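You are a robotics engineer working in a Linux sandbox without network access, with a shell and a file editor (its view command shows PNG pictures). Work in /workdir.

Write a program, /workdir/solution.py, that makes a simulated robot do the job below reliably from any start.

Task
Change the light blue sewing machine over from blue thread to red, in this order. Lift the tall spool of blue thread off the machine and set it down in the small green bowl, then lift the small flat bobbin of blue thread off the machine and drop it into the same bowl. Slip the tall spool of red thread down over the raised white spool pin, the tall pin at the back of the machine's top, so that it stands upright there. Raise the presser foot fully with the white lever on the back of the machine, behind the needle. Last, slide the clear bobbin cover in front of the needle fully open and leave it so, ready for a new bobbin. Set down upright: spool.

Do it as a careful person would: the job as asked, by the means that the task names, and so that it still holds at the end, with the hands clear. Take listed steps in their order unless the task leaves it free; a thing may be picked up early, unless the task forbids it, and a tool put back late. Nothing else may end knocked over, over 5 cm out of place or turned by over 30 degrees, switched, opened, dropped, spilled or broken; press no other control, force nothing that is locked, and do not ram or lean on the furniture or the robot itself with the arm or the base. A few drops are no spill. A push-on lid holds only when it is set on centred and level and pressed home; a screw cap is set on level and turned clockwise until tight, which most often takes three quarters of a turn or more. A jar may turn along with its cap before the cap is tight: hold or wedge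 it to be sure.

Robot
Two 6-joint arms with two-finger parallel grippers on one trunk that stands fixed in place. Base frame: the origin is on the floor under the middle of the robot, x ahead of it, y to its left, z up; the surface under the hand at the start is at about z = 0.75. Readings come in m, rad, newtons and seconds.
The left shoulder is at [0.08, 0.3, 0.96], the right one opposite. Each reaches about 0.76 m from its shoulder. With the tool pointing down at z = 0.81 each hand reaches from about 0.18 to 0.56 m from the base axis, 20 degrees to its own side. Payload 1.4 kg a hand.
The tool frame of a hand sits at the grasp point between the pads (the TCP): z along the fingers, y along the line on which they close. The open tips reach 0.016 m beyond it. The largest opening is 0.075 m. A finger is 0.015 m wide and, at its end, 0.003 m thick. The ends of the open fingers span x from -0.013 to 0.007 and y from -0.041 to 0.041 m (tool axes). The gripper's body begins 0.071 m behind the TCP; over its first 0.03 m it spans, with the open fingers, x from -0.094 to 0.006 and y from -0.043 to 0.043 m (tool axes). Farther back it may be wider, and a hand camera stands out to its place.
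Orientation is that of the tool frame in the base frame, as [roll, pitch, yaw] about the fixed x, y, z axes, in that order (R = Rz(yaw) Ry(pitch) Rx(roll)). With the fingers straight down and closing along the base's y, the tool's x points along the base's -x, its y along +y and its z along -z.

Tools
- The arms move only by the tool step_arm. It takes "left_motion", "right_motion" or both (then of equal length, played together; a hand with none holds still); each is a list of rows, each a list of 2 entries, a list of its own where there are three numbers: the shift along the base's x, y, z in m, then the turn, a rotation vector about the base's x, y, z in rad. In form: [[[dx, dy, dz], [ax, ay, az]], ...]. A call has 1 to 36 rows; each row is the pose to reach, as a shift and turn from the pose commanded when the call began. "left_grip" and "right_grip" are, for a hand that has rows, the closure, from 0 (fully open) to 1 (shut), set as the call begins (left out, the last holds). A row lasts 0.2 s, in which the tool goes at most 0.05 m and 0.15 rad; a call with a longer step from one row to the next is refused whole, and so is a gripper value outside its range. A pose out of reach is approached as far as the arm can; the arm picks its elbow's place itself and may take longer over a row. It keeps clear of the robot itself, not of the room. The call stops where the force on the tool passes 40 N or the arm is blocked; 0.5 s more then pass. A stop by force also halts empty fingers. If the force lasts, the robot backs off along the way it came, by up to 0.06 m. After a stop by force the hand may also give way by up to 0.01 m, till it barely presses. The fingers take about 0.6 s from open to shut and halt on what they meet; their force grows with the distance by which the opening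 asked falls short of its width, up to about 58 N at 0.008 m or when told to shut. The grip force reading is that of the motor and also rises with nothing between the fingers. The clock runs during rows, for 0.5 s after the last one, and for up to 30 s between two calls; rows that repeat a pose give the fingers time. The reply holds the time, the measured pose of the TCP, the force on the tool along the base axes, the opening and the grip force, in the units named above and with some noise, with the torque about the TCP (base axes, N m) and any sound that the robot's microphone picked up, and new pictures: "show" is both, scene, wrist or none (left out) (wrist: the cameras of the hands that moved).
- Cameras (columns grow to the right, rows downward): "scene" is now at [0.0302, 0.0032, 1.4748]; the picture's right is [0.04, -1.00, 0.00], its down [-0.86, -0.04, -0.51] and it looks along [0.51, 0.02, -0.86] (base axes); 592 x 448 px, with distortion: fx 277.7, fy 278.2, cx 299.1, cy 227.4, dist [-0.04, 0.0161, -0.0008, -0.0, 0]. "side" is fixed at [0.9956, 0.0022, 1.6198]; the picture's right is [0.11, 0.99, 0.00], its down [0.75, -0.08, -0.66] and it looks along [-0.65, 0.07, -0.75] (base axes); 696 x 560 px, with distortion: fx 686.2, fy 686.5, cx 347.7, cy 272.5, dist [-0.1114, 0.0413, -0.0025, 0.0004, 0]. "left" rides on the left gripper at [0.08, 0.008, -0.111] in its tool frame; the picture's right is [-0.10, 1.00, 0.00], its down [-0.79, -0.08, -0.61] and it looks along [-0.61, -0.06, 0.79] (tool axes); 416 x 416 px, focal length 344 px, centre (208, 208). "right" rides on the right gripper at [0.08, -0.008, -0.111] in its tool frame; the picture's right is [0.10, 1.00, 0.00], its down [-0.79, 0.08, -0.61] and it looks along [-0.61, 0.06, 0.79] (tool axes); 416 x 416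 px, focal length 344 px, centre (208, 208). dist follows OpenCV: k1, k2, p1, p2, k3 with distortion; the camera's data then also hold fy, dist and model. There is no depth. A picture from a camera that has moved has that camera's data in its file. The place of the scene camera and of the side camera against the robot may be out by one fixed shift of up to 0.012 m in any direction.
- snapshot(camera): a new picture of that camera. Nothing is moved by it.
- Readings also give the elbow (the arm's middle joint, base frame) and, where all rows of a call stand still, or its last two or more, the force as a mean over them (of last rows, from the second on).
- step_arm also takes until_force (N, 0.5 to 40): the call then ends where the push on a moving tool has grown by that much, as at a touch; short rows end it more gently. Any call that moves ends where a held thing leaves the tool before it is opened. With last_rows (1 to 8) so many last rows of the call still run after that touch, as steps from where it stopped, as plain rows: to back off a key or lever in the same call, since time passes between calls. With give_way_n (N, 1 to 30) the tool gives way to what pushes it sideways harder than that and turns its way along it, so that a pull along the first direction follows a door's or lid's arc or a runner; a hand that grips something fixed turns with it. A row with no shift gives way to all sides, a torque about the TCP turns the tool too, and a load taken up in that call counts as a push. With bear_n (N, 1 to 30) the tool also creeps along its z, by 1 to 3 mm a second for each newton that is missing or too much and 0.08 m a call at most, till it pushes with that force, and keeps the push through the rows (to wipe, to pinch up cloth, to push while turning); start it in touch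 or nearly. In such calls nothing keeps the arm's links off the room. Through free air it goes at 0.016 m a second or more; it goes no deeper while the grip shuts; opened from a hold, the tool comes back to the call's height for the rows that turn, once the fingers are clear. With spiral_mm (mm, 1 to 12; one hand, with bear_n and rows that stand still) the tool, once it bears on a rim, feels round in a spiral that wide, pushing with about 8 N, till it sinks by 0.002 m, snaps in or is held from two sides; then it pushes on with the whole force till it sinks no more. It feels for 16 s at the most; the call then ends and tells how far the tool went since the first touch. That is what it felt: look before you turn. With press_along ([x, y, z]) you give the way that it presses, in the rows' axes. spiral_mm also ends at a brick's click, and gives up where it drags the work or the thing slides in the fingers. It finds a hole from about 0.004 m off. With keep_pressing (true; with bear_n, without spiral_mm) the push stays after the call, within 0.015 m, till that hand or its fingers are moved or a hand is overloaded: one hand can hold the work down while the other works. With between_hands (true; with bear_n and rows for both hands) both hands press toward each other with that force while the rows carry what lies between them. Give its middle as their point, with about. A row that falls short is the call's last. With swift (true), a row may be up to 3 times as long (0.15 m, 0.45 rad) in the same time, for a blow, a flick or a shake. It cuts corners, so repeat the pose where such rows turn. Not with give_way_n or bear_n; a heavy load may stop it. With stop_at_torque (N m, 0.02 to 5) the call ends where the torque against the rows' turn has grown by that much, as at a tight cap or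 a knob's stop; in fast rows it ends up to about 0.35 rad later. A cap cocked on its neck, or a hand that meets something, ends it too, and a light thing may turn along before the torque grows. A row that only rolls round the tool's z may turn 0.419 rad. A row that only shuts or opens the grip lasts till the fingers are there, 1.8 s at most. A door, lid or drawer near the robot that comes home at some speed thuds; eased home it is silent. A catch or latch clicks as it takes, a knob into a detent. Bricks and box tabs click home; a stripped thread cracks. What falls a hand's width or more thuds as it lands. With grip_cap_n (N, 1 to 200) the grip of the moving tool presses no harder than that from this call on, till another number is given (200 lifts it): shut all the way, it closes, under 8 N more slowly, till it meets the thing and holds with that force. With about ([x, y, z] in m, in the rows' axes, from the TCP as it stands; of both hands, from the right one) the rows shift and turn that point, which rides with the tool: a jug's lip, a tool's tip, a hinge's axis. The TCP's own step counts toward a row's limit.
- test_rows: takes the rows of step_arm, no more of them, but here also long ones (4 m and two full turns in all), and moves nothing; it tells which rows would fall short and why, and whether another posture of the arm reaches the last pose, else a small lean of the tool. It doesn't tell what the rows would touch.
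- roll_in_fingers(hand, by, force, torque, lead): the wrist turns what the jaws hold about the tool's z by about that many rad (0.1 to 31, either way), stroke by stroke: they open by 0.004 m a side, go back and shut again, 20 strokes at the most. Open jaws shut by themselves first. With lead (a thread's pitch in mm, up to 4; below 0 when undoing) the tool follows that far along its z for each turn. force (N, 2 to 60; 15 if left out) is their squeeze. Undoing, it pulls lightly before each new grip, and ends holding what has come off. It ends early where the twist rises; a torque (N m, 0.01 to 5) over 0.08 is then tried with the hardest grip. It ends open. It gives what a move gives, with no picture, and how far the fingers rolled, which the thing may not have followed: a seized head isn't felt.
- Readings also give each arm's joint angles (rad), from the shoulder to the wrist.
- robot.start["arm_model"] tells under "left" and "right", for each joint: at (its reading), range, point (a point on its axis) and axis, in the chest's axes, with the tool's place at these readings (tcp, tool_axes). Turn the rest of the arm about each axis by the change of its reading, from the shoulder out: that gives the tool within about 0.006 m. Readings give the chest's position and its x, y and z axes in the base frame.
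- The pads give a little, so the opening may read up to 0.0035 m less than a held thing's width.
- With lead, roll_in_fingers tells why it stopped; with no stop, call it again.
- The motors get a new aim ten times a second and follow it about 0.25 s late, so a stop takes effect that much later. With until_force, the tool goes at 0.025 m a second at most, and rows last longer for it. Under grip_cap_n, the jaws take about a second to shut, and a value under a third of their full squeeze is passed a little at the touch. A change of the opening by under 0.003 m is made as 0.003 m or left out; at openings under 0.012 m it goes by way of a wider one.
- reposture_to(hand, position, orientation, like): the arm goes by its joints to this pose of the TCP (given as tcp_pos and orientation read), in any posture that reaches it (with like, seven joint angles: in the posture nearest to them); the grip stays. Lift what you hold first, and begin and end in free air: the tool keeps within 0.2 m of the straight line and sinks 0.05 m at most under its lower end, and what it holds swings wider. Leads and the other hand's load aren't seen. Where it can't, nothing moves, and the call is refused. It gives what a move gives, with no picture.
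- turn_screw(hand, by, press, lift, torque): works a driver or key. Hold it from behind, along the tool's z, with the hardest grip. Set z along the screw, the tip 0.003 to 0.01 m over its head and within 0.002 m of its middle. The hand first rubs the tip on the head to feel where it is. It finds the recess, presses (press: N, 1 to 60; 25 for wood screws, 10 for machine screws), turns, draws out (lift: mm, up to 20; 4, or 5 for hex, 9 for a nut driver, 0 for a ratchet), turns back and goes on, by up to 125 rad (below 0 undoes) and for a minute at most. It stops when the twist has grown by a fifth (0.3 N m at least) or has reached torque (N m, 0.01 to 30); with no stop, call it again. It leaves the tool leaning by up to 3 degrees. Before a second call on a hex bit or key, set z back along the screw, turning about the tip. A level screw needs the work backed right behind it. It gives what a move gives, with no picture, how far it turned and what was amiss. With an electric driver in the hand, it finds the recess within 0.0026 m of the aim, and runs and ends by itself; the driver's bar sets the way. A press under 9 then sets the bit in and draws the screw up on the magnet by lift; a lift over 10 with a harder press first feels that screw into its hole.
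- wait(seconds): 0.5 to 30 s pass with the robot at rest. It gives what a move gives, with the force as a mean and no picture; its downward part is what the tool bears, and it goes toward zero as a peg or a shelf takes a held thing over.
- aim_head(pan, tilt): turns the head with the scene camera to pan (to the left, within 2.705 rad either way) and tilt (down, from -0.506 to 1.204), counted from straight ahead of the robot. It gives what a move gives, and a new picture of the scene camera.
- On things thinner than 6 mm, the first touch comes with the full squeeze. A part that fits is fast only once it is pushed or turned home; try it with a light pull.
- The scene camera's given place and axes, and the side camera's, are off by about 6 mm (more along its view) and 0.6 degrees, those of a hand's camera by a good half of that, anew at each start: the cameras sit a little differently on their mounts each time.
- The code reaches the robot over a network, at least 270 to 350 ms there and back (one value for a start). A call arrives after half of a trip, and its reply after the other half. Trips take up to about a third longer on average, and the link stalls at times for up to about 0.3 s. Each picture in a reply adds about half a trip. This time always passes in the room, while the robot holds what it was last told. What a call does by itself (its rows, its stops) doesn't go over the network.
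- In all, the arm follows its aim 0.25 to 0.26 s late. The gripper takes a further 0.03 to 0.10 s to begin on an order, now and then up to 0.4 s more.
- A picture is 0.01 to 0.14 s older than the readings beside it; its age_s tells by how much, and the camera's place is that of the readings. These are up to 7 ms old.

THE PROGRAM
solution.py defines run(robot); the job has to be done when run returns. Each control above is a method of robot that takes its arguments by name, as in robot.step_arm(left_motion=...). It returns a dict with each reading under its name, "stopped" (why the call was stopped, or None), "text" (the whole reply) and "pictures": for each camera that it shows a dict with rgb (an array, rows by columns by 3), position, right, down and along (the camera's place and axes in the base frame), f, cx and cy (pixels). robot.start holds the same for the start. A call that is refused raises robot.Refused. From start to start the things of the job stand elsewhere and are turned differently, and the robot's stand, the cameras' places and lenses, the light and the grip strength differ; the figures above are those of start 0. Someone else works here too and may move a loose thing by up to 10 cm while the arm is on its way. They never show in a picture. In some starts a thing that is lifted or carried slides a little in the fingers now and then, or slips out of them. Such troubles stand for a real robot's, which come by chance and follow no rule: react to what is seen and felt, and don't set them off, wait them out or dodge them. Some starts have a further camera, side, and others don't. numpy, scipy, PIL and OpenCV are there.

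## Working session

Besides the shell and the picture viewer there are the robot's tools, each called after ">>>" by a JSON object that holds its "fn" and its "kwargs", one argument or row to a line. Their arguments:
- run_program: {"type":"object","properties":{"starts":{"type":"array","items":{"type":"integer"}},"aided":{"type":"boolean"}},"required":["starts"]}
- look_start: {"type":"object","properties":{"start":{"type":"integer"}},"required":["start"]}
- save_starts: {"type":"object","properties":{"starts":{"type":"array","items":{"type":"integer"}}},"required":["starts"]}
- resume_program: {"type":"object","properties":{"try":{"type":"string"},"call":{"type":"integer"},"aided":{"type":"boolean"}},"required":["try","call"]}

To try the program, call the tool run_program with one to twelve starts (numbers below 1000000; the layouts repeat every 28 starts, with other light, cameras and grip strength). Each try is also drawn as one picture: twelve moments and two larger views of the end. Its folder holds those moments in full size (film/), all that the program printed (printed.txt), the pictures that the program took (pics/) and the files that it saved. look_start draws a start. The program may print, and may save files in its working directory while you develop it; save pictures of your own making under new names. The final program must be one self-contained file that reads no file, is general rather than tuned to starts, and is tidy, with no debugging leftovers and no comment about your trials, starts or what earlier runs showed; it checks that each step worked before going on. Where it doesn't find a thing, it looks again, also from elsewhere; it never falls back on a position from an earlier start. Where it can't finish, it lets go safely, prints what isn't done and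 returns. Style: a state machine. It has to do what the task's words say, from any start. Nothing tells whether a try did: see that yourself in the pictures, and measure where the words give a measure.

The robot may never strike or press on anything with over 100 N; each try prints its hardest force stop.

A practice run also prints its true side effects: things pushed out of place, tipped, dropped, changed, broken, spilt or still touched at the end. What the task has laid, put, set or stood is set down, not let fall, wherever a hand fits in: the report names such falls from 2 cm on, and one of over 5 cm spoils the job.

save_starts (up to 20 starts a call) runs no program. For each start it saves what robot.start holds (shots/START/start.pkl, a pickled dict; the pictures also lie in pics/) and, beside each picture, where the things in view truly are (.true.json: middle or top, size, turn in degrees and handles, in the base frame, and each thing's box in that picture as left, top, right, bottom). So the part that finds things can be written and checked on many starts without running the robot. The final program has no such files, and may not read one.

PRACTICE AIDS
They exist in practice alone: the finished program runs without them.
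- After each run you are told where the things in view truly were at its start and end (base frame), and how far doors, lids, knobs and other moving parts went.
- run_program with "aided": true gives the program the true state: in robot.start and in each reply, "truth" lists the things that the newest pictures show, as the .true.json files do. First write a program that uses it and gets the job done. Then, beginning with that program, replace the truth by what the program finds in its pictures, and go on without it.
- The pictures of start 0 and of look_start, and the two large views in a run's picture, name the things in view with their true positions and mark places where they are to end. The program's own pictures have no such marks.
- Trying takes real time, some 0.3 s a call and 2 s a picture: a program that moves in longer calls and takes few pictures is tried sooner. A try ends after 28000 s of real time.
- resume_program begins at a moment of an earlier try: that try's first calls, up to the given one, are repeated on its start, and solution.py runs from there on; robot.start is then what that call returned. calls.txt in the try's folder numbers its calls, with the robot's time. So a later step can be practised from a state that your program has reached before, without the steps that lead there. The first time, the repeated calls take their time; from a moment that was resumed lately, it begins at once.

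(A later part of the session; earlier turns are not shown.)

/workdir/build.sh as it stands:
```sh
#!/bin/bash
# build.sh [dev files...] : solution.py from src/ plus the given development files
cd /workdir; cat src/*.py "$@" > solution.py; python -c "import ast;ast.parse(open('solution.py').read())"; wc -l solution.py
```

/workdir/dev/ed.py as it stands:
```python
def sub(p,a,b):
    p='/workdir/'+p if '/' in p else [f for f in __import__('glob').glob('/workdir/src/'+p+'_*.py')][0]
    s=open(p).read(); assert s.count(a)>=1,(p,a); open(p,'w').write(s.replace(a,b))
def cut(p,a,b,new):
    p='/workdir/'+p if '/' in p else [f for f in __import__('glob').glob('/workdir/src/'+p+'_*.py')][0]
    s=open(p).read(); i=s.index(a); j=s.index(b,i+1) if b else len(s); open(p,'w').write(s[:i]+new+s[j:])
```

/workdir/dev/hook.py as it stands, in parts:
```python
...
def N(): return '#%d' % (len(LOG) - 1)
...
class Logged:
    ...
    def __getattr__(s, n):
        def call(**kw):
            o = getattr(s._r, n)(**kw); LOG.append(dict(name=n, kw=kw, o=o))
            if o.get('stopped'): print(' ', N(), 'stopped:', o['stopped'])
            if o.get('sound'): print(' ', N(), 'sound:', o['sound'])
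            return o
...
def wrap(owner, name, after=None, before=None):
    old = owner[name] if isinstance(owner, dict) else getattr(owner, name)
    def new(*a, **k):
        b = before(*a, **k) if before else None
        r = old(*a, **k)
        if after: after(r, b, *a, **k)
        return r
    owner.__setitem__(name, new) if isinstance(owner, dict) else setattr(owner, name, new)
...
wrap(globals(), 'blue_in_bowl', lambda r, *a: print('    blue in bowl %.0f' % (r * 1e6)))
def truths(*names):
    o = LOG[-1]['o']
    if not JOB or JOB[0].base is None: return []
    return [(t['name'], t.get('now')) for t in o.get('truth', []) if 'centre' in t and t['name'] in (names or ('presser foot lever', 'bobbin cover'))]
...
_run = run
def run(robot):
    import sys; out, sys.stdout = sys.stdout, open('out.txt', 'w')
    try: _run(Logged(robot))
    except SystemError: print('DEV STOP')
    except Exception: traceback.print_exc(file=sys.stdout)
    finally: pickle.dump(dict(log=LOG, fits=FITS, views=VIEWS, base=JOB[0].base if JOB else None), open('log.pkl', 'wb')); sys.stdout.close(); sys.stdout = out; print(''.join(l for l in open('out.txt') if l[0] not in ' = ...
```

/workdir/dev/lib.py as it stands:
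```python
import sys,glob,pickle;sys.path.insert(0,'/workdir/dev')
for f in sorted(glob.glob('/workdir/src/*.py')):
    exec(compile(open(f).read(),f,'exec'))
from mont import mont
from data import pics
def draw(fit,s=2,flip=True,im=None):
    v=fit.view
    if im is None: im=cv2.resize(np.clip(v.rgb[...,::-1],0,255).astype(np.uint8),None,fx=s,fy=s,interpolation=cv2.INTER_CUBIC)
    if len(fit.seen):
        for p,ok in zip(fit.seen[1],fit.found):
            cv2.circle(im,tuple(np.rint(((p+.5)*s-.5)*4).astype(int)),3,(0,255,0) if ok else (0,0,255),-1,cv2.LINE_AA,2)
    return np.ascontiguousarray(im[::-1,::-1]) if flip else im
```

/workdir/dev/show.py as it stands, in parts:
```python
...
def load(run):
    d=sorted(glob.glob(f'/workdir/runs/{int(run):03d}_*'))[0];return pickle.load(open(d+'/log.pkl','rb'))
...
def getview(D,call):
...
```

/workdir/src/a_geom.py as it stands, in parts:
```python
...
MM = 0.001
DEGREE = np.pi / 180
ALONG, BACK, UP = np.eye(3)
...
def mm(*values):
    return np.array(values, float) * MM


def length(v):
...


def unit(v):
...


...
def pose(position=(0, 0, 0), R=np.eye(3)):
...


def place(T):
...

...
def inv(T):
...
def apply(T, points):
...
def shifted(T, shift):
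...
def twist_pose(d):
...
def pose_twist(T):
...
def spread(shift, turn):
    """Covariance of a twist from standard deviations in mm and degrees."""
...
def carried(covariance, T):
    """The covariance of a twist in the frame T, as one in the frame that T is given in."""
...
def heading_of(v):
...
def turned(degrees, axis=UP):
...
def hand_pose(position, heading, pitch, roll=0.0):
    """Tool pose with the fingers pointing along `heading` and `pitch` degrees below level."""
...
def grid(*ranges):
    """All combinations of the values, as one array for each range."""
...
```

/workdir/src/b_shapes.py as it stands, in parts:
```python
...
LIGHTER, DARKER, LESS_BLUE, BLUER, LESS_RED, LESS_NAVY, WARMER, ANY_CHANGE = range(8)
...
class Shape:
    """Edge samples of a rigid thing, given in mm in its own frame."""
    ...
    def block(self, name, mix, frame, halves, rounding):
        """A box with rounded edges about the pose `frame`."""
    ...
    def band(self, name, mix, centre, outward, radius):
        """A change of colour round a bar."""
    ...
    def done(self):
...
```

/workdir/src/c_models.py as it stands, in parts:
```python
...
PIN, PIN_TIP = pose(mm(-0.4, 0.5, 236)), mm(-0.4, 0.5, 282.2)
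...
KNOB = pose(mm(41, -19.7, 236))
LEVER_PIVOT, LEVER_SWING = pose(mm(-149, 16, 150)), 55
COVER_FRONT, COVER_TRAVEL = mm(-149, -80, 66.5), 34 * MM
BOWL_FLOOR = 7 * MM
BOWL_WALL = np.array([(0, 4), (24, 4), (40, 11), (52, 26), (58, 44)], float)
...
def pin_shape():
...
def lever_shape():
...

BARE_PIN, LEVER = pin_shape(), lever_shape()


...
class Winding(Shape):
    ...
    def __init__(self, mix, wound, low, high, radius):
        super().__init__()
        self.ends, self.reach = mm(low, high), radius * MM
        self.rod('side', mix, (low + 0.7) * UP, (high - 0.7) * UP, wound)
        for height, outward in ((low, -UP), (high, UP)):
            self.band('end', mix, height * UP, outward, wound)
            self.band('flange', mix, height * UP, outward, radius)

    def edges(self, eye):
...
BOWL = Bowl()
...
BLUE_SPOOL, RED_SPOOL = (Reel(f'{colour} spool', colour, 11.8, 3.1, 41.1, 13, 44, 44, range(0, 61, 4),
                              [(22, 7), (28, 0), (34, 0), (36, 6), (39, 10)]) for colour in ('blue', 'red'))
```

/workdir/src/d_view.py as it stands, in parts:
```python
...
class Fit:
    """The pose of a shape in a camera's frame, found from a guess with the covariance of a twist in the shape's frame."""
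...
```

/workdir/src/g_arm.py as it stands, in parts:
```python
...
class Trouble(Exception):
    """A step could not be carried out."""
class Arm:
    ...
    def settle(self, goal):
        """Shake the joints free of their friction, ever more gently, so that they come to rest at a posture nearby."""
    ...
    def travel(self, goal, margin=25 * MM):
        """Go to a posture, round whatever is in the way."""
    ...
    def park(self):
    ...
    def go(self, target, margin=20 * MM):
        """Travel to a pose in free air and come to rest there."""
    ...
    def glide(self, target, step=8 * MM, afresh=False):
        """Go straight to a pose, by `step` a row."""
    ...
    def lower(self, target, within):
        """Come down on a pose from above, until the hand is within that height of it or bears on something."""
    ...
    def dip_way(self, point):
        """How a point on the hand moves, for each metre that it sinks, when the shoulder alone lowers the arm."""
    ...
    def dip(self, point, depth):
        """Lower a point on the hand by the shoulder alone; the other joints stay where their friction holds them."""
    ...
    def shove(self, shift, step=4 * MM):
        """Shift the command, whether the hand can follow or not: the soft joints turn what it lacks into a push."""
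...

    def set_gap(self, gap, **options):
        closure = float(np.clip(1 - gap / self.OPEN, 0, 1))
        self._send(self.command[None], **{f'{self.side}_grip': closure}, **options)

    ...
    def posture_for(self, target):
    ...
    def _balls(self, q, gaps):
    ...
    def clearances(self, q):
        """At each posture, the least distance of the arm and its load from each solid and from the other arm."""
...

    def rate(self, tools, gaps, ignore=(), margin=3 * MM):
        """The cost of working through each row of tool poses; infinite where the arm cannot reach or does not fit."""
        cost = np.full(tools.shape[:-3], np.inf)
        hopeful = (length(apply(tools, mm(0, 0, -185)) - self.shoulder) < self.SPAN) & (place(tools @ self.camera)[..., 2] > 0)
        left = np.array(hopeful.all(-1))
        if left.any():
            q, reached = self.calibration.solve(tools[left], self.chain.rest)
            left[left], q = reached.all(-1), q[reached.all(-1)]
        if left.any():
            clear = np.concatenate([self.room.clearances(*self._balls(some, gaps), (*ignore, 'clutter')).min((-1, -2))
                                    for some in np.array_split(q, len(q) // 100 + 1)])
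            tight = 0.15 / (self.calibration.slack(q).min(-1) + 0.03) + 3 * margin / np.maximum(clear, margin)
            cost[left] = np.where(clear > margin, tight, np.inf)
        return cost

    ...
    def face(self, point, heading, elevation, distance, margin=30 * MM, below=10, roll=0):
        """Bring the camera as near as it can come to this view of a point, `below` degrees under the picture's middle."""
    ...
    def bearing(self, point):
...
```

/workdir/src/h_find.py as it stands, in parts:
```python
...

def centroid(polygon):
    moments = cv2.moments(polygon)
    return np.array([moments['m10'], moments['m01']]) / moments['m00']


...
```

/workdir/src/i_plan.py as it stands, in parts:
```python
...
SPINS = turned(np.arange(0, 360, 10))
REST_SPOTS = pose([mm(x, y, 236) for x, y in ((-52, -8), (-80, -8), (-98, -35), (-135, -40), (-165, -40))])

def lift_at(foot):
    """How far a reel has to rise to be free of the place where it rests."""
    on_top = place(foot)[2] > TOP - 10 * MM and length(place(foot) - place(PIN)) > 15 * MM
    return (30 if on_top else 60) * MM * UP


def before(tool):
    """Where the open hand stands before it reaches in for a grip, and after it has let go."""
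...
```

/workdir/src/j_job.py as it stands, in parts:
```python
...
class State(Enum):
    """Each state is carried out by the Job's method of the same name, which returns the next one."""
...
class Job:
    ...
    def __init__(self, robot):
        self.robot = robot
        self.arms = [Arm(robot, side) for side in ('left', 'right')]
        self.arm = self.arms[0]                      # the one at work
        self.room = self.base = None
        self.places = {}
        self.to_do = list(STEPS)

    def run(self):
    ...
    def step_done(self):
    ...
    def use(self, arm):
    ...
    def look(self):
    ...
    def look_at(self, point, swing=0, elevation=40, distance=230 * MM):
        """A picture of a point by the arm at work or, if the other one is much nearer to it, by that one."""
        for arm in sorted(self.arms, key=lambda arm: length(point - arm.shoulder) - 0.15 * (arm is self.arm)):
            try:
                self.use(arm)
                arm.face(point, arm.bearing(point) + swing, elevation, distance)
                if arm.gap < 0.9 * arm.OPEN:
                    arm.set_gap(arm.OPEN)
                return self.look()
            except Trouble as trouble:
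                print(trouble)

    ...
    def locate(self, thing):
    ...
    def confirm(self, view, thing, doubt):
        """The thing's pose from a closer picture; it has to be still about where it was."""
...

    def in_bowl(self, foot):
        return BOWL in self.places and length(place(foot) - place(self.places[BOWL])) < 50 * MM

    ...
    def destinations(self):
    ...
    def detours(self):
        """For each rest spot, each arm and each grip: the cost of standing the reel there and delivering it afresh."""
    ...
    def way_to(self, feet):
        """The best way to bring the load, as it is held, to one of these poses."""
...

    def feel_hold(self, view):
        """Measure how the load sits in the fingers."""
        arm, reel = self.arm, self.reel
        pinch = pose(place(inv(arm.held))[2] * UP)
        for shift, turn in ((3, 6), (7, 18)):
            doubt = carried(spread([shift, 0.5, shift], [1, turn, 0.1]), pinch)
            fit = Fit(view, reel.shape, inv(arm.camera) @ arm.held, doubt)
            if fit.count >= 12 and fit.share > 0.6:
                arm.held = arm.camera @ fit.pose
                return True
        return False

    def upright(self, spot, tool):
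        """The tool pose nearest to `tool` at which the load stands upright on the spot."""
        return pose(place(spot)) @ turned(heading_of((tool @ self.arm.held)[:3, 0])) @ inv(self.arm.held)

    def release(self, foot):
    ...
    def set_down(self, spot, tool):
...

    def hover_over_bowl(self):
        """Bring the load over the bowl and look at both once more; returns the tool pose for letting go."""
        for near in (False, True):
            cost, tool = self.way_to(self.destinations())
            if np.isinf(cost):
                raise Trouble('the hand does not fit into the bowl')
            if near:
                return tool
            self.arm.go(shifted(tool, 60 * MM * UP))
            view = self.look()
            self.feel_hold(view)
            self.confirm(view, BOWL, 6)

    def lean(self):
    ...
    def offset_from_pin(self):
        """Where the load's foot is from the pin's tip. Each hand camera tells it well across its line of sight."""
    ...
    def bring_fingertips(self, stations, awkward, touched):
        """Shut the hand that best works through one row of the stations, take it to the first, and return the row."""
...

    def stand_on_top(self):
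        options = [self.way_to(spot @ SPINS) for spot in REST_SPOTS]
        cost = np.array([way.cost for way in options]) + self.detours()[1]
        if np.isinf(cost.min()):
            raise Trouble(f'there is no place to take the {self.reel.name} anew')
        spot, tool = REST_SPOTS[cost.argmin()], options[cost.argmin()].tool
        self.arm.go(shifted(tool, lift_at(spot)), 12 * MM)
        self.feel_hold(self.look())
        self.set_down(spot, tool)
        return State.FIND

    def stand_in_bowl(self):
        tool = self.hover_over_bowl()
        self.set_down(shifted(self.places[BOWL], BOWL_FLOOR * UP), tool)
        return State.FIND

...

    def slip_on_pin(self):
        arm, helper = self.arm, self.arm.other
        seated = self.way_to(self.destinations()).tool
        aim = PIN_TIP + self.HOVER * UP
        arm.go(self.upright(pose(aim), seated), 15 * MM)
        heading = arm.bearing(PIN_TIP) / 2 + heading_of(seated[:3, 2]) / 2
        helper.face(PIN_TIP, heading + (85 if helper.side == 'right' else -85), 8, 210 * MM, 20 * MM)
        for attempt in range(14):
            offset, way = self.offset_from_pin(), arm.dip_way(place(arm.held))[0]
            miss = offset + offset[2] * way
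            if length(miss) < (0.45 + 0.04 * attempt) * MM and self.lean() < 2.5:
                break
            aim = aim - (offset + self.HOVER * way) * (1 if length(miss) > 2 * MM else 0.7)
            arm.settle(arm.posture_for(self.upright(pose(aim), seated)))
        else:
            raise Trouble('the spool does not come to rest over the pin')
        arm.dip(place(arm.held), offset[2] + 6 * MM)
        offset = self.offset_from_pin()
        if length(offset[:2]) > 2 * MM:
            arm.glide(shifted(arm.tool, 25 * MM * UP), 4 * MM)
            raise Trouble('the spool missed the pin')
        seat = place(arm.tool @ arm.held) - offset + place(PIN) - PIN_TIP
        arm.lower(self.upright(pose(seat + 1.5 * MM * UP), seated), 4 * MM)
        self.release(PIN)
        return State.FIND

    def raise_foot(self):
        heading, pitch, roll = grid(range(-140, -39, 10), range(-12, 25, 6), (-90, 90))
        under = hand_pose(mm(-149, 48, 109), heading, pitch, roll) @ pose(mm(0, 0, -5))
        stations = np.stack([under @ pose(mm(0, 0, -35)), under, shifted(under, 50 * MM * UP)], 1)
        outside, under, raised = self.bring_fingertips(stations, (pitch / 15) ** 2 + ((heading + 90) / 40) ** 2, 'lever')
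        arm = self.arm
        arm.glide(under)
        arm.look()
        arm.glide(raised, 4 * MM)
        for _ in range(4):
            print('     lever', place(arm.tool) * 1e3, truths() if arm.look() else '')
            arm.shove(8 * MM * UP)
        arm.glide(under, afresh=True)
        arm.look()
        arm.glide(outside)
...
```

View /tmp/m.png

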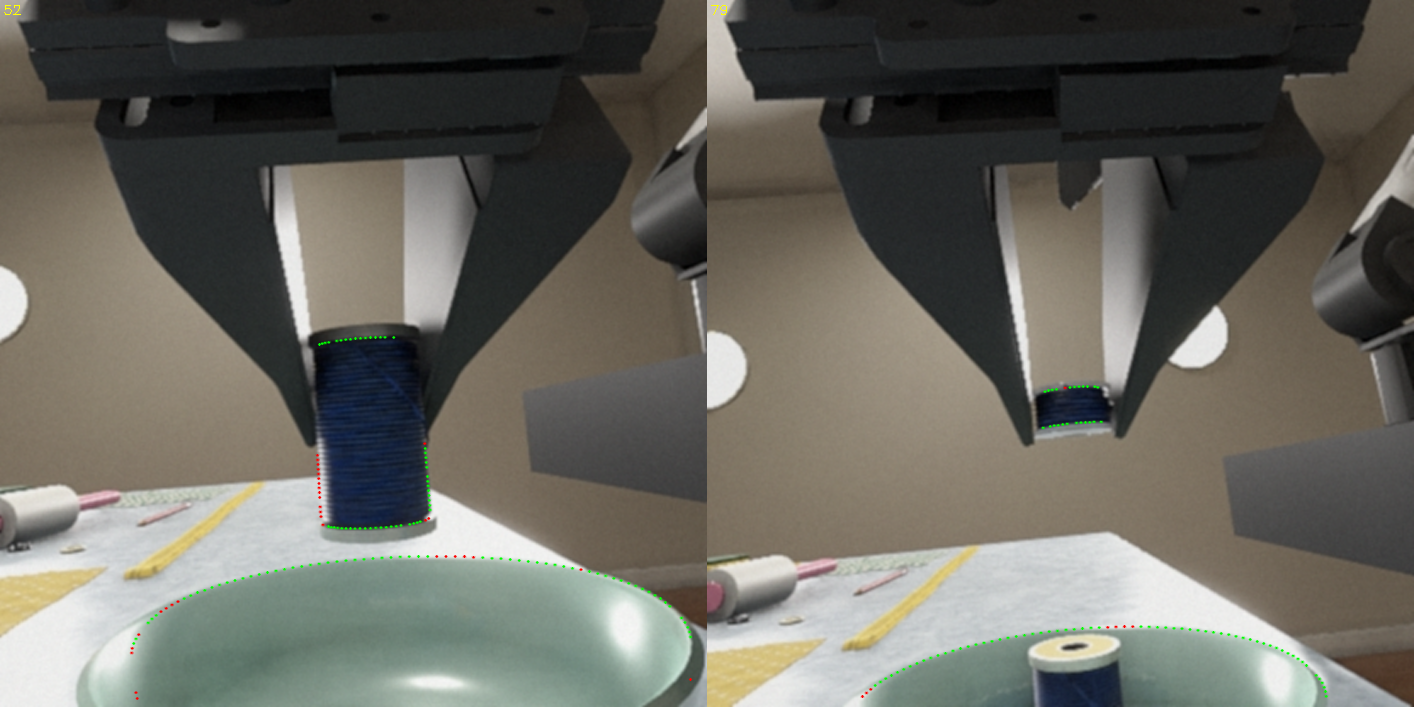

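```bash
cd /workdir/dev; python - <<'EOF'
from ed import *
sub('c','''LEVER_PIVOT, LEVER_SWING = pose(mm(-149, 16, 150)), 55
COVER_FRONT, COVER_TRAVEL = mm(-149, -80, 66.5), 34 * MM
''','')
sub('c','''BARE_PIN, LEVER = pin_shape(), lever_shape()
''','''def lip_shape():
    shape = Shape()
    shape.block('lip', ANY_CHANGE, pose(mm(0, 0, -2.4)), (20.2, 1.4, 2.35), 0.3)
    return shape.done()


Part = namedtuple('Part', 'shape shut travel')       # a moving part: its pose when shut and the twist that opens it
BARE_PIN = pin_shape()
LEVER = Part(lever_shape(), pose(mm(-149, 16, 150)), np.r_[0, 0, 0, 55 * DEGREE * ALONG])
COVER = Part(lip_shape(), pose(mm(-147.3, -79.8, 66.4)), np.r_[-34 * MM * BACK, 0, 0, 0])
FINGERTIP = mm(6.3, 0, 15.2)
''')
sub('c','''            self.band('flange', mix, height * UP, outward, radius)
''','''            self.band('flange', mix, height * UP, outward, radius)
''')
sub('h','''def centroid(polygon):''','''def opening(view, part):
    """How far a moving part is open, as a share of its travel, or None if the picture does not show it."""
    doubt = spread(0.6, 0.3) + 0.1 ** 2 * np.outer(part.travel, part.travel)
    fits = [Fit(view, part.shape, inv(view.camera) @ part.shut @ twist_pose(share * part.travel), doubt)
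            for share in np.linspace(0, 1, 5)]
    fit = max(fits, key=lambda fit: fit.count * fit.share)
    if fit.count < 15 or fit.share < 0.6:
        return None
    return pose_twist(inv(part.shut) @ view.camera @ fit.pose) @ part.travel / (part.travel @ part.travel)


def centroid(polygon):''')
sub('g','''    def set_gap(self''','''    def push(self, shift, spare):
        """Move the hand against whatever resists, with the command running ahead by no more than `spare`."""
        way, goal, left = unit(shift), place(self.tool) + shift, length(shift) + spare
        while left > MM and (goal - place(self.tool)) @ way > 0:
            step = min(max((goal - place(self.tool)) @ way, 4 * MM), left)
            self.shove(step * way)
            left -= step

    def set_gap(self''')
cut('j','    def feel_hold','    def upright','''    def feel_hold(self, view):
        """Measure how the load sits in the fingers: it lies midway between the pads, but may slide and swing there."""
        arm, reel = self.arm, self.reel
        axis = arm.held[:3, 2]
        guess = pose(place(arm.held) * [1, 0, 1]) @ turned(np.degrees(np.arctan2(axis[0], axis[2])), BACK)
        for shift, turn in ((2, 4), (7, 18)):
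            doubt = carried(spread([shift, 0.25, shift], [0.35, turn, 0.1]), pose(place(inv(guess))[2] * UP))
            fit = Fit(view, reel.shape, inv(arm.camera) @ guess, doubt)
            if fit.count >= 10 and fit.share > 0.6:
                arm.held = arm.camera @ fit.pose
                return True
        return False

''')
sub('j',"self.confirm(view, BOWL, 6)","self.confirm(view, BOWL, 2.5)")
sub('j','''        for arm in sorted(self.arms, key=lambda arm: length(point - arm.shoulder) - 0.15 * (arm is self.arm)):
            try:
                self.use(arm)
                arm.face(point, arm.bearing(point) + swing, elevation, distance)
                if arm.gap < 0.9 * arm.OPEN:
''','''        for arm in sorted(self.arms, key=lambda arm: length(point - arm.shoulder) - 0.15 * (arm is self.arm)):
            try:
                self.use(arm)
                arm.face(point, arm.bearing(point) + swing, elevation, distance, below=20 if arm.load else 10)
                if not arm.load and arm.gap < 0.9 * arm.OPEN:
''')
sub('j',"length(point - arm.shoulder) - 0.15 * (arm is self.arm))","length(point - arm.shoulder) - 0.15 * (arm is self.arm) - bool(arm.load))")
cut('j','    def slip_on_pin','def run(robot)','''    def slip_on_pin(self):
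        arm, helper = self.arm, self.arm.other
        seated = self.way_to(self.destinations()).tool
        arm.go(self.upright(pose(PIN_TIP + self.HOVER * UP), seated), 15 * MM)
        heading = heading_of(seated[:3, 2]) + (85 if helper.side == 'right' else -85)
        helper.face(PIN_TIP, heading, 8, 210 * MM, 20 * MM)
        way = arm.dip_way(place(arm.held))[0]
        aim = PIN_TIP - self.HOVER * way
        for attempt in range(14):
            arm.settle(arm.posture_for(self.upright(pose(aim), seated)))
            offset = self.offset_from_pin()
            if length(offset + offset[2] * way) < (0.6 + 0.04 * attempt) * MM and self.lean() < 2.5:
                break
            aim = aim - (offset + self.HOVER * way) * max(0.8 / (attempt + 1), 0.35)
        else:
            raise Trouble('the spool does not come to rest over the pin')
        arm.dip(place(arm.held), offset[2] + 4 * MM)
        offset = self.offset_from_pin()
        if length(offset[:2]) > 2 * MM:
            raise Trouble('the spool missed the pin')
        seat = place(arm.tool @ arm.held) - offset + place(PIN) - PIN_TIP
        if arm.lower(self.upright(pose(seat + MM * UP), seated), 4 * MM) > 15 * MM:
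            raise Trouble('the spool does not get down on the pin')
        self.release(PIN)
        return State.FIND

    def raise_foot(self):
        heading, pitch, roll = grid(range(-140, -39, 10), range(-12, 25, 6), (-90, 90))
        under = hand_pose(apply(LEVER.shut, mm(0, 32, -41)), heading, pitch, roll) @ pose(mm(0, 0, -5))
        stations = np.stack([under @ pose(mm(0, 0, -35)), under, shifted(under, 50 * MM * UP)], 1)
        outside, under, raised = self.bring_fingertips(stations, (pitch / 15) ** 2 + ((heading + 90) / 40) ** 2, 'lever')
        self.arm.glide(under)
        self.look()
        self.arm.glide(raised, 4 * MM)
        self.arm.shove(8 * MM * UP)
        self.arm.glide(shifted(under, 25 * MM * UP), afresh=True)
        self.arm.glide(shifted(outside, 25 * MM * UP))
        if self.opening_of(LEVER, mm(0, 30, 5), ((0, 0), (-25, 10), (20, 20))) < 0.9:
            raise Trouble('the presser foot is not fully up')
        return self.step_done()

    def open_cover(self):
        lip, arm = place(COVER.shut), self.arm
        heading, pitch, roll = grid(range(-20, 131, 10), range(16, 50, 4), (-40, -20, 0, 20, 40))
        touch = hand_pose(lip + 10 * MM * BACK + self.cover * COVER.travel[:3], heading, pitch, roll) @ pose(-FINGERTIP)
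        end = hand_pose(lip + COVER.travel[:3] - mm(0, 6, 12), heading, pitch, roll) @ pose(-FINGERTIP)
        stations = np.stack([shifted(touch, mm(0, -25, 20)), shifted(touch, 6 * MM * BACK), shifted(touch, 8 * MM * UP), end], 1)
        awkward = ((pitch - 26) / 20) ** 2 + ((heading - 80) / 60) ** 2 + (roll / 25) ** 2
        over = self.bring_fingertips(stations, awkward, 'bed')[2]
        arm = self.arm
        arm.glide(over)
        arm.glide(shifted(over, -12 * MM * UP), 3 * MM)
        arm.shove(-12 * MM * UP)
        arm.push((lip + COVER.travel[:3] - 3 * MM * BACK - apply(arm.tool, FINGERTIP)) * BACK, 28 * MM)
        arm.shove(20 * MM * UP)
        arm.glide(shifted(arm.tool, mm(0, -15, 20)), afresh=True)
        self.cover = self.opening_of(COVER, COVER.travel[:3], ((30, 30), (0, 25), (50, 40)))
        if self.cover < 0.93:
            raise Trouble('the cover is not fully open')
        return self.step_done()

    def recover(self):
        arm = self.arm
        if self.room and arm.calibration and arm.is_cramped():
            arm.glide(shifted(arm.tool, 45 * MM * UP) if arm.load else before(arm.tool), 5 * MM, afresh=True)
        if not arm.load:
            return State.NEXT_STEP
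        if self.reel is not RED_SPOOL:
            self.locate(BOWL)
        return State.CARRY

    def give_up(self):
        if self.arm.load:
            spots = np.r_[REST_SPOTS, TABLE_SPOTS]
            self.put_on(spots, np.zeros(len(spots)))
        return State.CLEAR_HANDS

    def clear_hands(self):
        for arm in (self.arm, self.arm.other):
            arm.park()
        return State.END


''')
sub('j',"lip, arm = place(COVER.shut), self.arm","lip = place(COVER.shut)")
cut('j','    def stand_on_top','    def stand_in_bowl','''    def stand_on_top(self):
        self.put_on(REST_SPOTS, self.detours()[1])
        return State.FIND

''')
sub('j','''    def hover_over_bowl''','''    def put_on(self, spots, onward):
        """Stand the load on the spot that costs least, together with what follows from there."""
        options = [self.way_to(spot @ SPINS) for spot in spots]
        cost = np.array([way.cost for way in options]) + onward
        if np.isinf(cost.min()):
            raise Trouble(f'there is no place to stand the {self.reel.name}')
        spot, tool = spots[cost.argmin()], options[cost.argmin()].tool
        self.arm.go(shifted(tool, lift_at(spot)), 12 * MM)
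        self.feel_hold(self.look())
        self.set_down(spot, tool)

    def hover_over_bowl''')
sub('j','''    def in_bowl(self''','''    def opening_of(self, part, point, angles):
        """How far a moving part is open, by the first picture that shows it; `point` is given in the part's frame."""
        for swing, elevation in angles:
            view = self.look_at(apply(part.shut, point), swing, elevation, 200 * MM)
            share = opening(view, part) if view else None
            if share is not None:
                return share
        return 0.0

    def in_bowl(self''')
sub('j',"        self.places = {}\n","        self.places = {}\n        self.cover = 0.0                             # how far it is open\n")
sub('i','''

def lift_at''','''TABLE_SPOTS = pose([mm(x, y, 0) for x, y in ((-60, 90), (-170, 90), (-200, -150), (-20, -160))])


def lift_at''')
sub('g','''    def rate(self''','''    def is_cramped(self):
        return self.room.clearances(*self._balls(self.q, [self.gap]), ['clutter']).min() < 15 * MM

    def rate(self''')
sub('dev/hook.py',"def truths(*names):","wrap(globals(), 'opening', lambda r, *a: print('    opening', r, [(f['count'], round(f['share'], 2)) for f in FITS[-5:]], truths()))\ndef truths(*names):")
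sub('dev/hook.py',"""            if o.get('sound'): print(' ', N(), 'sound:', o['sound'])""","""            for l in o.get('text', '').split('\\n'):
                if l.startswith('heard'): print(' ', N(), l)""")
EOF
grep -n "REST_SPOTS\|TABLE_SPOTS" ../src/i_plan.py; cat > /tmp/t.py <<'EOF'
from show import *
D=load(20)
for c in (9,12,15,183,186): print(c,opening(getview(D,c),COVER))
for c in (22,28,156,159): print(c,opening(getview(D,c),LEVER))
EOF
python < /tmp/t.py; cd ..; ./build.sh dev/hook.py
```

```text
5:REST_SPOTS = pose([mm(x, y, 236) for x, y in ((-52, -8), (-80, -8), (-98, -35), (-135, -40), (-165, -40))])
6:TABLE_SPOTS = pose([mm(x, y, 0) for x, y in ((-60, 90), (-170, 90), (-200, -150), (-20, -160))])
9 0.02894319698519962
12 0.05670570239915603
15 0.03634266061318146
183 0.7936601717979471
186 0.8249121637510262
22 0.051466209455394644
28 -0.014427195285486291
156 0.9878262887388046
159 0.9849325021572223
1909 solution.py
```

>>> {"fn": "run_program", "kwargs": {
  "starts": [1,4,21,38],
  "aided": true
}}

```text
start 1: the program ran to its end; ended at 306 s after 117 calls; force stops 0; side effects: none; picture: runs/022_start1/film.png
truly, at the start (base frame, m): thread spool middle [0.65, -0.033, 1.008], turned 0.0 degrees; small bowl middle [0.299, -0.136, 0.773], turned -130.0 degrees; wound bobbin middle [0.67, -0.056, 0.996], turned 0.0 degrees; thread spool middle [0.673, 0.086, 0.772], turned -74.0 degrees; spool pin seat top [0.65, -0.033, 0.986], turned 0.0 degrees; presser foot lever middle [0.501, 0.009, 0.885], turned to -0.0 degrees (shut 0.0, open 55.0); empty bobbin middle [0.545, -0.35, 0.756], turned 0.0 degrees; wound bobbin middle [0.535, -0.23, 0.756], turned 0.0 degrees; tension dial middle [0.517, -0.104, 0.954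], turned to 80.0 degrees (shut 0.0, open 160.0); stitch dial middle [0.574, -0.12, 0.947], turned to 40.0 degrees (shut 0.0, open 280.0); presser foot middle [0.5, -0.038, 0.843], slid to -0.0 (shut 0.0, open 0.008); dotted cotton patch middle [0.602, -0.486, 0.751], its own corners [[0.539, -0.574, 0.751], [0.667, -0.568, 0.751], [0.662, -0.401, 0.751], [0.535, -0.408, 0.752]], 100% lying open; sewing machine middle [0.573, -0.063, 0.875], turned 0.0 degrees; reverse lever middle [0.655, -0.113, 0.851], slid to -0.0 (shut 0.0, open 0.012); accessory drawer middle [0.615, -0.085, 0.767], slid to 0.0 (shut 0.0, open 0.06); thread spool middle [0.725, -0.34, 0.772], turned 0.0 degrees
truly, at the end (base frame, m): thread spool middle [0.296, -0.136, 0.779], turned 69.0 degrees; small bowl middle [0.299, -0.136, 0.773], turned -130.0 degrees; wound bobbin middle [0.67, -0.056, 0.996], turned 0.0 degrees; thread spool middle [0.673, 0.086, 0.772], turned -74.0 degrees; spool pin seat top [0.65, -0.033, 0.986], turned 0.0 degrees; presser foot lever middle [0.501, 0.009, 0.885], turned to -0.0 degrees (shut 0.0, open 55.0); bobbin cover middle [0.503, -0.091, 0.816], slid to 0.0 (shut 0.0, open 0.034); winder spindle middle [0.67, -0.056, 0.995], turned to 0.0 degrees (shut 0.0, open 360.0); spool pin middle [0.65, -0.033, 1.01], slid to 0.032 (shut 0.0, open 0.032); handwheel middle [0.72, -0.063, 0.94], turned to -0.0 degrees (shut 0.0, open 360.0); stitch dial middle [0.574, -0.12, 0.947], turned to 40.0 degrees (shut 0.0, open 280.0); sewing machine middle [0.573, -0.063, 0.875], turned 0.0 degrees; power switch middle [0.713, -0.091, 0.853], slid to -0.0 (shut 0.0, open 0.01); reverse lever middle [0.655, -0.113, 0.851], slid to -0.0 (shut 0.0, open 0.012); tension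 dial middle [0.517, -0.104, 0.954], turned to 80.0 degrees (shut 0.0, open 160.0); pedal plug middle [0.718, -0.085, 0.809], turned 90.0 degrees
truly, parts that move: presser foot lever turns from 0 (shut) to 55 (open) degrees: -0 at the start, -0 to -0 on the way, -0 at the end; tension dial turns from 0 (shut) to 160 (open) degrees: 80 at the start, 80 to 80 on the way, 80 at the end; stitch dial turns from 0 (shut) to 280 (open) degrees: 40 at the start, 40 to 40 on the way, 40 at the end; presser foot slides from 0 (shut) to 8 (open) mm: -0 at the start, -0 to -0 on the way, -0 at the end; reverse lever slides from 0 (shut) to 12 (open) mm: -0 at the start, -0 to -0 on the way, -0 at the end; accessory drawer slides from 0 (shut) to 60 (open) mm: 0 at the start, 0 to 0 on the way, 0 at the end; bobbin cover slides from 0 (shut) to 34 (open) mm: 0 at the start, 0 to 0 on the way, 0 at the end; needle bar slides from 0 (shut) to 22 (open) mm: 0.3 at the start, 0.2 to 0.3 on the way, 0.2 at the end
GRASP: the blue bobbin is not where it was
GRASP: the blue bobbin is not where it was
GRASP: the blue bobbin is not where it was
DEV STOP

start 4: the program ran to its end; ended at 11 s after 5 calls; force stops 0; side effects: none; picture: runs/022_start4/film.png
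truly, at the start (base frame, m): thread spool middle [0.554, 0.436, 1.008], turned 45.0 degrees; small bowl middle [0.439, 0.103, 0.773], turned -45.0 degrees; wound bobbin middle [0.584, 0.434, 0.996], turned 45.0 degrees; thread spool middle [0.494, 0.574, 0.772], turned 68.0 degrees; spool pin seat top [0.554, 0.436, 0.986], turned 45.0 degrees; presser foot lever middle [0.419, 0.361, 0.885], turned to -0.0 degrees (shut 0.0, open 55.0); bobbin cover middle [0.491, 0.291, 0.816], slid to 0.0 (shut 0.0, open 0.034); presser foot middle [0.451, 0.327, 0.843], slid to -0.0 (shut 0.0, open 0.008); sewing machine middle [0.521, 0.36, 0.875], turned 45.0 degrees; stitch dial middle [0.561, 0.321, 0.947], turned to 40.0 degrees (shut 0.0, open 280.0); wound bobbin middle [0.612, 0.216, 0.756], turned 45.0 degrees; power switch middle [0.639, 0.44, 0.853], slid to -0.0 (shut 0.0, open 0.01); handwheel middle [0.624, 0.464, 0.94], turned to -0.0 degrees (shut 0.0, open 360.0); power plug middle [0.611, 0.479, 0.802], turned 135.0 degrees; pedal plug middle [0.639, 0.448, 0.809], turned 135.0 degrees; empty bobbin middle [0.704, 0.138, 0.756], turned 45.0 degrees
truly, at the end (base frame, m): thread spool middle [0.554, 0.436, 1.008], turned 45.0 degrees; small bowl middle [0.439, 0.103, 0.773], turned -45.0 degrees; wound bobbin middle [0.584, 0.434, 0.996], turned 45.0 degrees; thread spool middle [0.494, 0.574, 0.772], turned 68.0 degrees; spool pin seat top [0.554, 0.436, 0.986], turned 45.0 degrees; presser foot lever middle [0.419, 0.361, 0.885], turned to -0.0 degrees (shut 0.0, open 55.0); bobbin cover middle [0.491, 0.291, 0.816], slid to 0.0 (shut 0.0, open 0.034); presser foot middle [0.451, 0.327, 0.843], slid to -0.0 (shut 0.0, open 0.008); stitch dial middle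 [0.561, 0.321, 0.947], turned to 40.0 degrees (shut 0.0, open 280.0); sewing machine middle [0.521, 0.36, 0.875], turned 45.0 degrees; handwheel middle [0.624, 0.464, 0.94], turned to -0.0 degrees (shut 0.0, open 360.0); power switch middle [0.639, 0.44, 0.853], slid to -0.0 (shut 0.0, open 0.01)
truly, parts that move: presser foot lever turns from 0 (shut) to 55 (open) degrees: -0 at the start, -0 to -0 on the way, -0 at the end; bobbin cover slides from 0 (shut) to 34 (open) mm: 0 at the start, 0 to 0 on the way, 0 at the end; presser foot slides from 0 (shut) to 8 (open) mm: -0 at the start, -0 to -0 on the way, -0 at the end; stitch dial turns from 0 (shut) to 280 (open) degrees: 40 at the start, 40 to 40 on the way, 40 at the end; power switch slides from 0 (shut) to 10 (open) mm: -0 at the start, -0 to -0 on the way, -0 at the end; handwheel turns from 0 (shut) to 360 (open) degrees: -0 at the start, -0 to -0 on the way, -0 at the end
SURVEY: the right arm finds no place to look from
SURVEY: the right arm finds no place to look from
SURVEY: the right arm finds no place to look from
DEV STOP

start 21: the program ran to its end; ended at 394 s after 142 calls; force stops 0; side effects: none; picture: runs/022_start21/film.png
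truly, at the start (base frame, m): thread spool middle [0.65, -0.083, 1.008], turned 0.0 degrees; small bowl middle [0.318, -0.114, 0.773], turned -45.0 degrees; wound bobbin middle [0.67, -0.106, 0.996], turned 0.0 degrees; thread spool middle [0.668, 0.019, 0.772], turned 143.0 degrees; spool pin seat top [0.65, -0.083, 0.986], turned 0.0 degrees; presser foot lever middle [0.501, -0.041, 0.885], turned to -0.0 degrees (shut 0.0, open 55.0); bobbin cover middle [0.503, -0.141, 0.816], slid to 0.0 (shut 0.0, open 0.034); wound bobbin middle [0.535, -0.28, 0.756], turned 0.0 degrees; stitch dial middle [0.574, -0.17, 0.947], turned to 40.0 degrees (shut 0.0, open 280.0); presser foot middle [0.5, -0.088, 0.843], slid to -0.0 (shut 0.0, open 0.008); sewing machine middle [0.573, -0.113, 0.875], turned 0.0 degrees; dotted cotton patch middle [0.602, -0.536, 0.751], its own corners [[0.539, -0.624, 0.751], [0.667, -0.618, 0.751], [0.662, -0.451, 0.751], [0.535, -0.458, 0.752]], 100% lying open; winder spindle middle [0.67, -0.106, 0.995], turned to -0.0 degrees (shut 0.0, open 360.0); power switch middle [0.713, -0.141, 0.853], slid to -0.0 (shut 0.0, open 0.01); thread spool middle [0.725, -0.39, 0.772], turned 0.0 degrees; pedal plug middle [0.718, -0.135, 0.809], turned 90.0 degrees
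truly, at the end (base frame, m): thread spool middle [0.318, -0.111, 0.779], turned 51.0 degrees; small bowl middle [0.318, -0.114, 0.773], turned -45.0 degrees; wound bobbin middle [0.314, -0.134, 0.767], turned -1.0 degrees; thread spool middle [0.486, -0.125, 1.008], turned 112.0 degrees; spool pin seat top [0.65, -0.083, 0.986], turned 0.0 degrees; presser foot lever middle [0.501, -0.041, 0.885], turned to -0.0 degrees (shut 0.0, open 55.0); bobbin cover middle [0.503, -0.141, 0.816], slid to -0.0 (shut 0.0, open 0.034); tension dial middle [0.517, -0.154, 0.954], turned to 80.0 degrees (shut 0.0, open 160.0); stitch dial middle [0.574, -0.17, 0.947], turned to 40.0 degrees (shut 0.0, open 280.0); needle bar middle [0.502, -0.101, 0.873], slid to 0.0003 (shut 0.0, open 0.022); sewing machine middle [0.573, -0.113, 0.875], turned 0.0 degrees; presser foot middle [0.5, -0.088, 0.843], slid to -0.0 (shut 0.0, open 0.008); winder spindle middle [0.67, -0.106, 0.995], turned to -0.2 degrees (shut 0.0, open 360.0); reverse lever middle [0.655, -0.163, 0.851], slid to -0.0 (shut 0.0, open 0.012); handwheel middle [0.72, -0.113, 0.94], turned to 0.0 degrees (shut 0.0, open 360.0); power switch middle [0.713, -0.141, 0.853], slid to -0.0 (shut 0.0, open 0.01)
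truly, parts that move: presser foot lever turns from 0 (shut) to 55 (open) degrees: -0 at the start, -0 to -0 on the way, -0 at the end; bobbin cover slides from 0 (shut) to 34 (open) mm: 0 at the start, 0 to 0 on the way, -0 at the end; stitch dial turns from 0 (shut) to 280 (open) degrees: 40 at the start, 40 to 40 on the way, 40 at the end; presser foot slides from 0 (shut) to 8 (open) mm: -0 at the start, -0 to -0 on the way, -0 at the end; winder spindle turns from 0 (shut) to 360 (open) degrees: -0 at the start, -0.2 to -0 on the way, -0.2 at the end; power switch slides from 0 (shut) to 10 (open) mm: -0 at the start, -0 to -0 on the way, -0 at the end; tension dial turns from 0 (shut) to 160 (open) degrees: 80 at the start, 80 to 80 on the way, 80 at the end; needle bar slides from 0 (shut) to 22 (open) mm: 0.3 at the start, 0.3 to 0.3 on the way, 0.3 at the end
GRASP: the red spool is not where it was
GRASP: the red spool is not where it was
GRASP: the red spool is not where it was
DEV STOP

start 38: the program ran to its end; ended at 218 s after 95 calls; force stops 0; side effects: none; picture: runs/022_start38/film.png
truly, at the start (base frame, m): thread spool middle [0.65, -0.033, 1.008], turned 0.0 degrees; small bowl middle [0.335, -0.189, 0.773], turned -94.0 degrees; wound bobbin middle [0.67, -0.056, 0.996], turned 0.0 degrees; thread spool middle [0.713, 0.114, 0.772], turned -57.0 degrees; spool pin seat top [0.65, -0.033, 0.986], turned 0.0 degrees; presser foot lever middle [0.501, 0.009, 0.885], turned to -0.0 degrees (shut 0.0, open 55.0); empty bobbin middle [0.545, -0.35, 0.756], turned 0.0 degrees; wound bobbin middle [0.535, -0.23, 0.756], turned 0.0 degrees; stitch dial middle [0.574, -0.12, 0.947], turned to 40.0 degrees (shut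 0.0, open 280.0); presser foot middle [0.5, -0.038, 0.843], slid to -0.0 (shut 0.0, open 0.008); dotted cotton patch middle [0.602, -0.486, 0.751], its own corners [[0.539, -0.574, 0.751], [0.667, -0.568, 0.751], [0.662, -0.401, 0.751], [0.535, -0.408, 0.752]], 100% lying open; sewing machine middle [0.573, -0.063, 0.875], turned 0.0 degrees; reverse lever middle [0.655, -0.113, 0.851], slid to -0.0 (shut 0.0, open 0.012); accessory drawer middle [0.615, -0.085, 0.767], slid to 0.0 (shut 0.0, open 0.06); thread spool middle [0.725, -0.34, 0.772], turned 0.0 degrees; power switch middle [0.713, -0.091, 0.853], slid to -0.0 (shut 0.0, open 0.01)
truly, at the end (base frame, m): thread spool middle [0.336, -0.189, 0.779], turned 31.0 degrees; small bowl middle [0.335, -0.189, 0.773], turned -94.0 degrees; wound bobbin middle [0.67, -0.056, 0.996], turned 0.0 degrees; thread spool middle [0.713, 0.114, 0.772], turned -57.0 degrees; spool pin seat top [0.65, -0.033, 0.986], turned 0.0 degrees; presser foot lever middle [0.501, 0.009, 0.885], turned to -0.0 degrees (shut 0.0, open 55.0); bobbin cover middle [0.503, -0.091, 0.816], slid to 0.0 (shut 0.0, open 0.034); winder spindle middle [0.67, -0.056, 0.995], turned to 0.0 degrees (shut 0.0, open 360.0); spool pin middle [0.65, -0.033, 1.01], slid to 0.032 (shut 0.0, open 0.032); handwheel middle [0.72, -0.063, 0.94], turned to -0.0 degrees (shut 0.0, open 360.0); stitch dial middle [0.574, -0.12, 0.947], turned to 40.0 degrees (shut 0.0, open 280.0); sewing machine middle [0.573, -0.063, 0.875], turned 0.0 degrees; power switch middle [0.713, -0.091, 0.853], slid to -0.0 (shut 0.0, open 0.01); reverse lever middle [0.655, -0.113, 0.851], slid to -0.0 (shut 0.0, open 0.012); pedal plug middle [0.718, -0.085, 0.809], turned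 90.0 degrees; needle bar middle [0.502, -0.051, 0.873], slid to 0.0002 (shut 0.0, open 0.022)
truly, parts that move: presser foot lever turns from 0 (shut) to 55 (open) degrees: -0 at the start, -0 to -0 on the way, -0 at the end; stitch dial turns from 0 (shut) to 280 (open) degrees: 40 at the start, 40 to 40 on the way, 40 at the end; presser foot slides from 0 (shut) to 8 (open) mm: -0 at the start, -0 to -0 on the way, -0 at the end; reverse lever slides from 0 (shut) to 12 (open) mm: -0 at the start, -0 to -0 on the way, -0 at the end; accessory drawer slides from 0 (shut) to 60 (open) mm: 0 at the start, 0 to 0 on the way, 0 at the end; power switch slides from 0 (shut) to 10 (open) mm: -0 at the start, -0 to -0 on the way, -0 at the end; bobbin cover slides from 0 (shut) to 34 (open) mm: 0 at the start, 0 to 0 on the way, 0 at the end; tension dial turns from 0 (shut) to 160 (open) degrees: 80 at the start, 80 to 80 on the way, 80 at the end
GRASP: the blue bobbin is not where it was
GRASP: the blue bobbin is not where it was
GRASP: the blue bobbin is not where it was
DEV STOP
```

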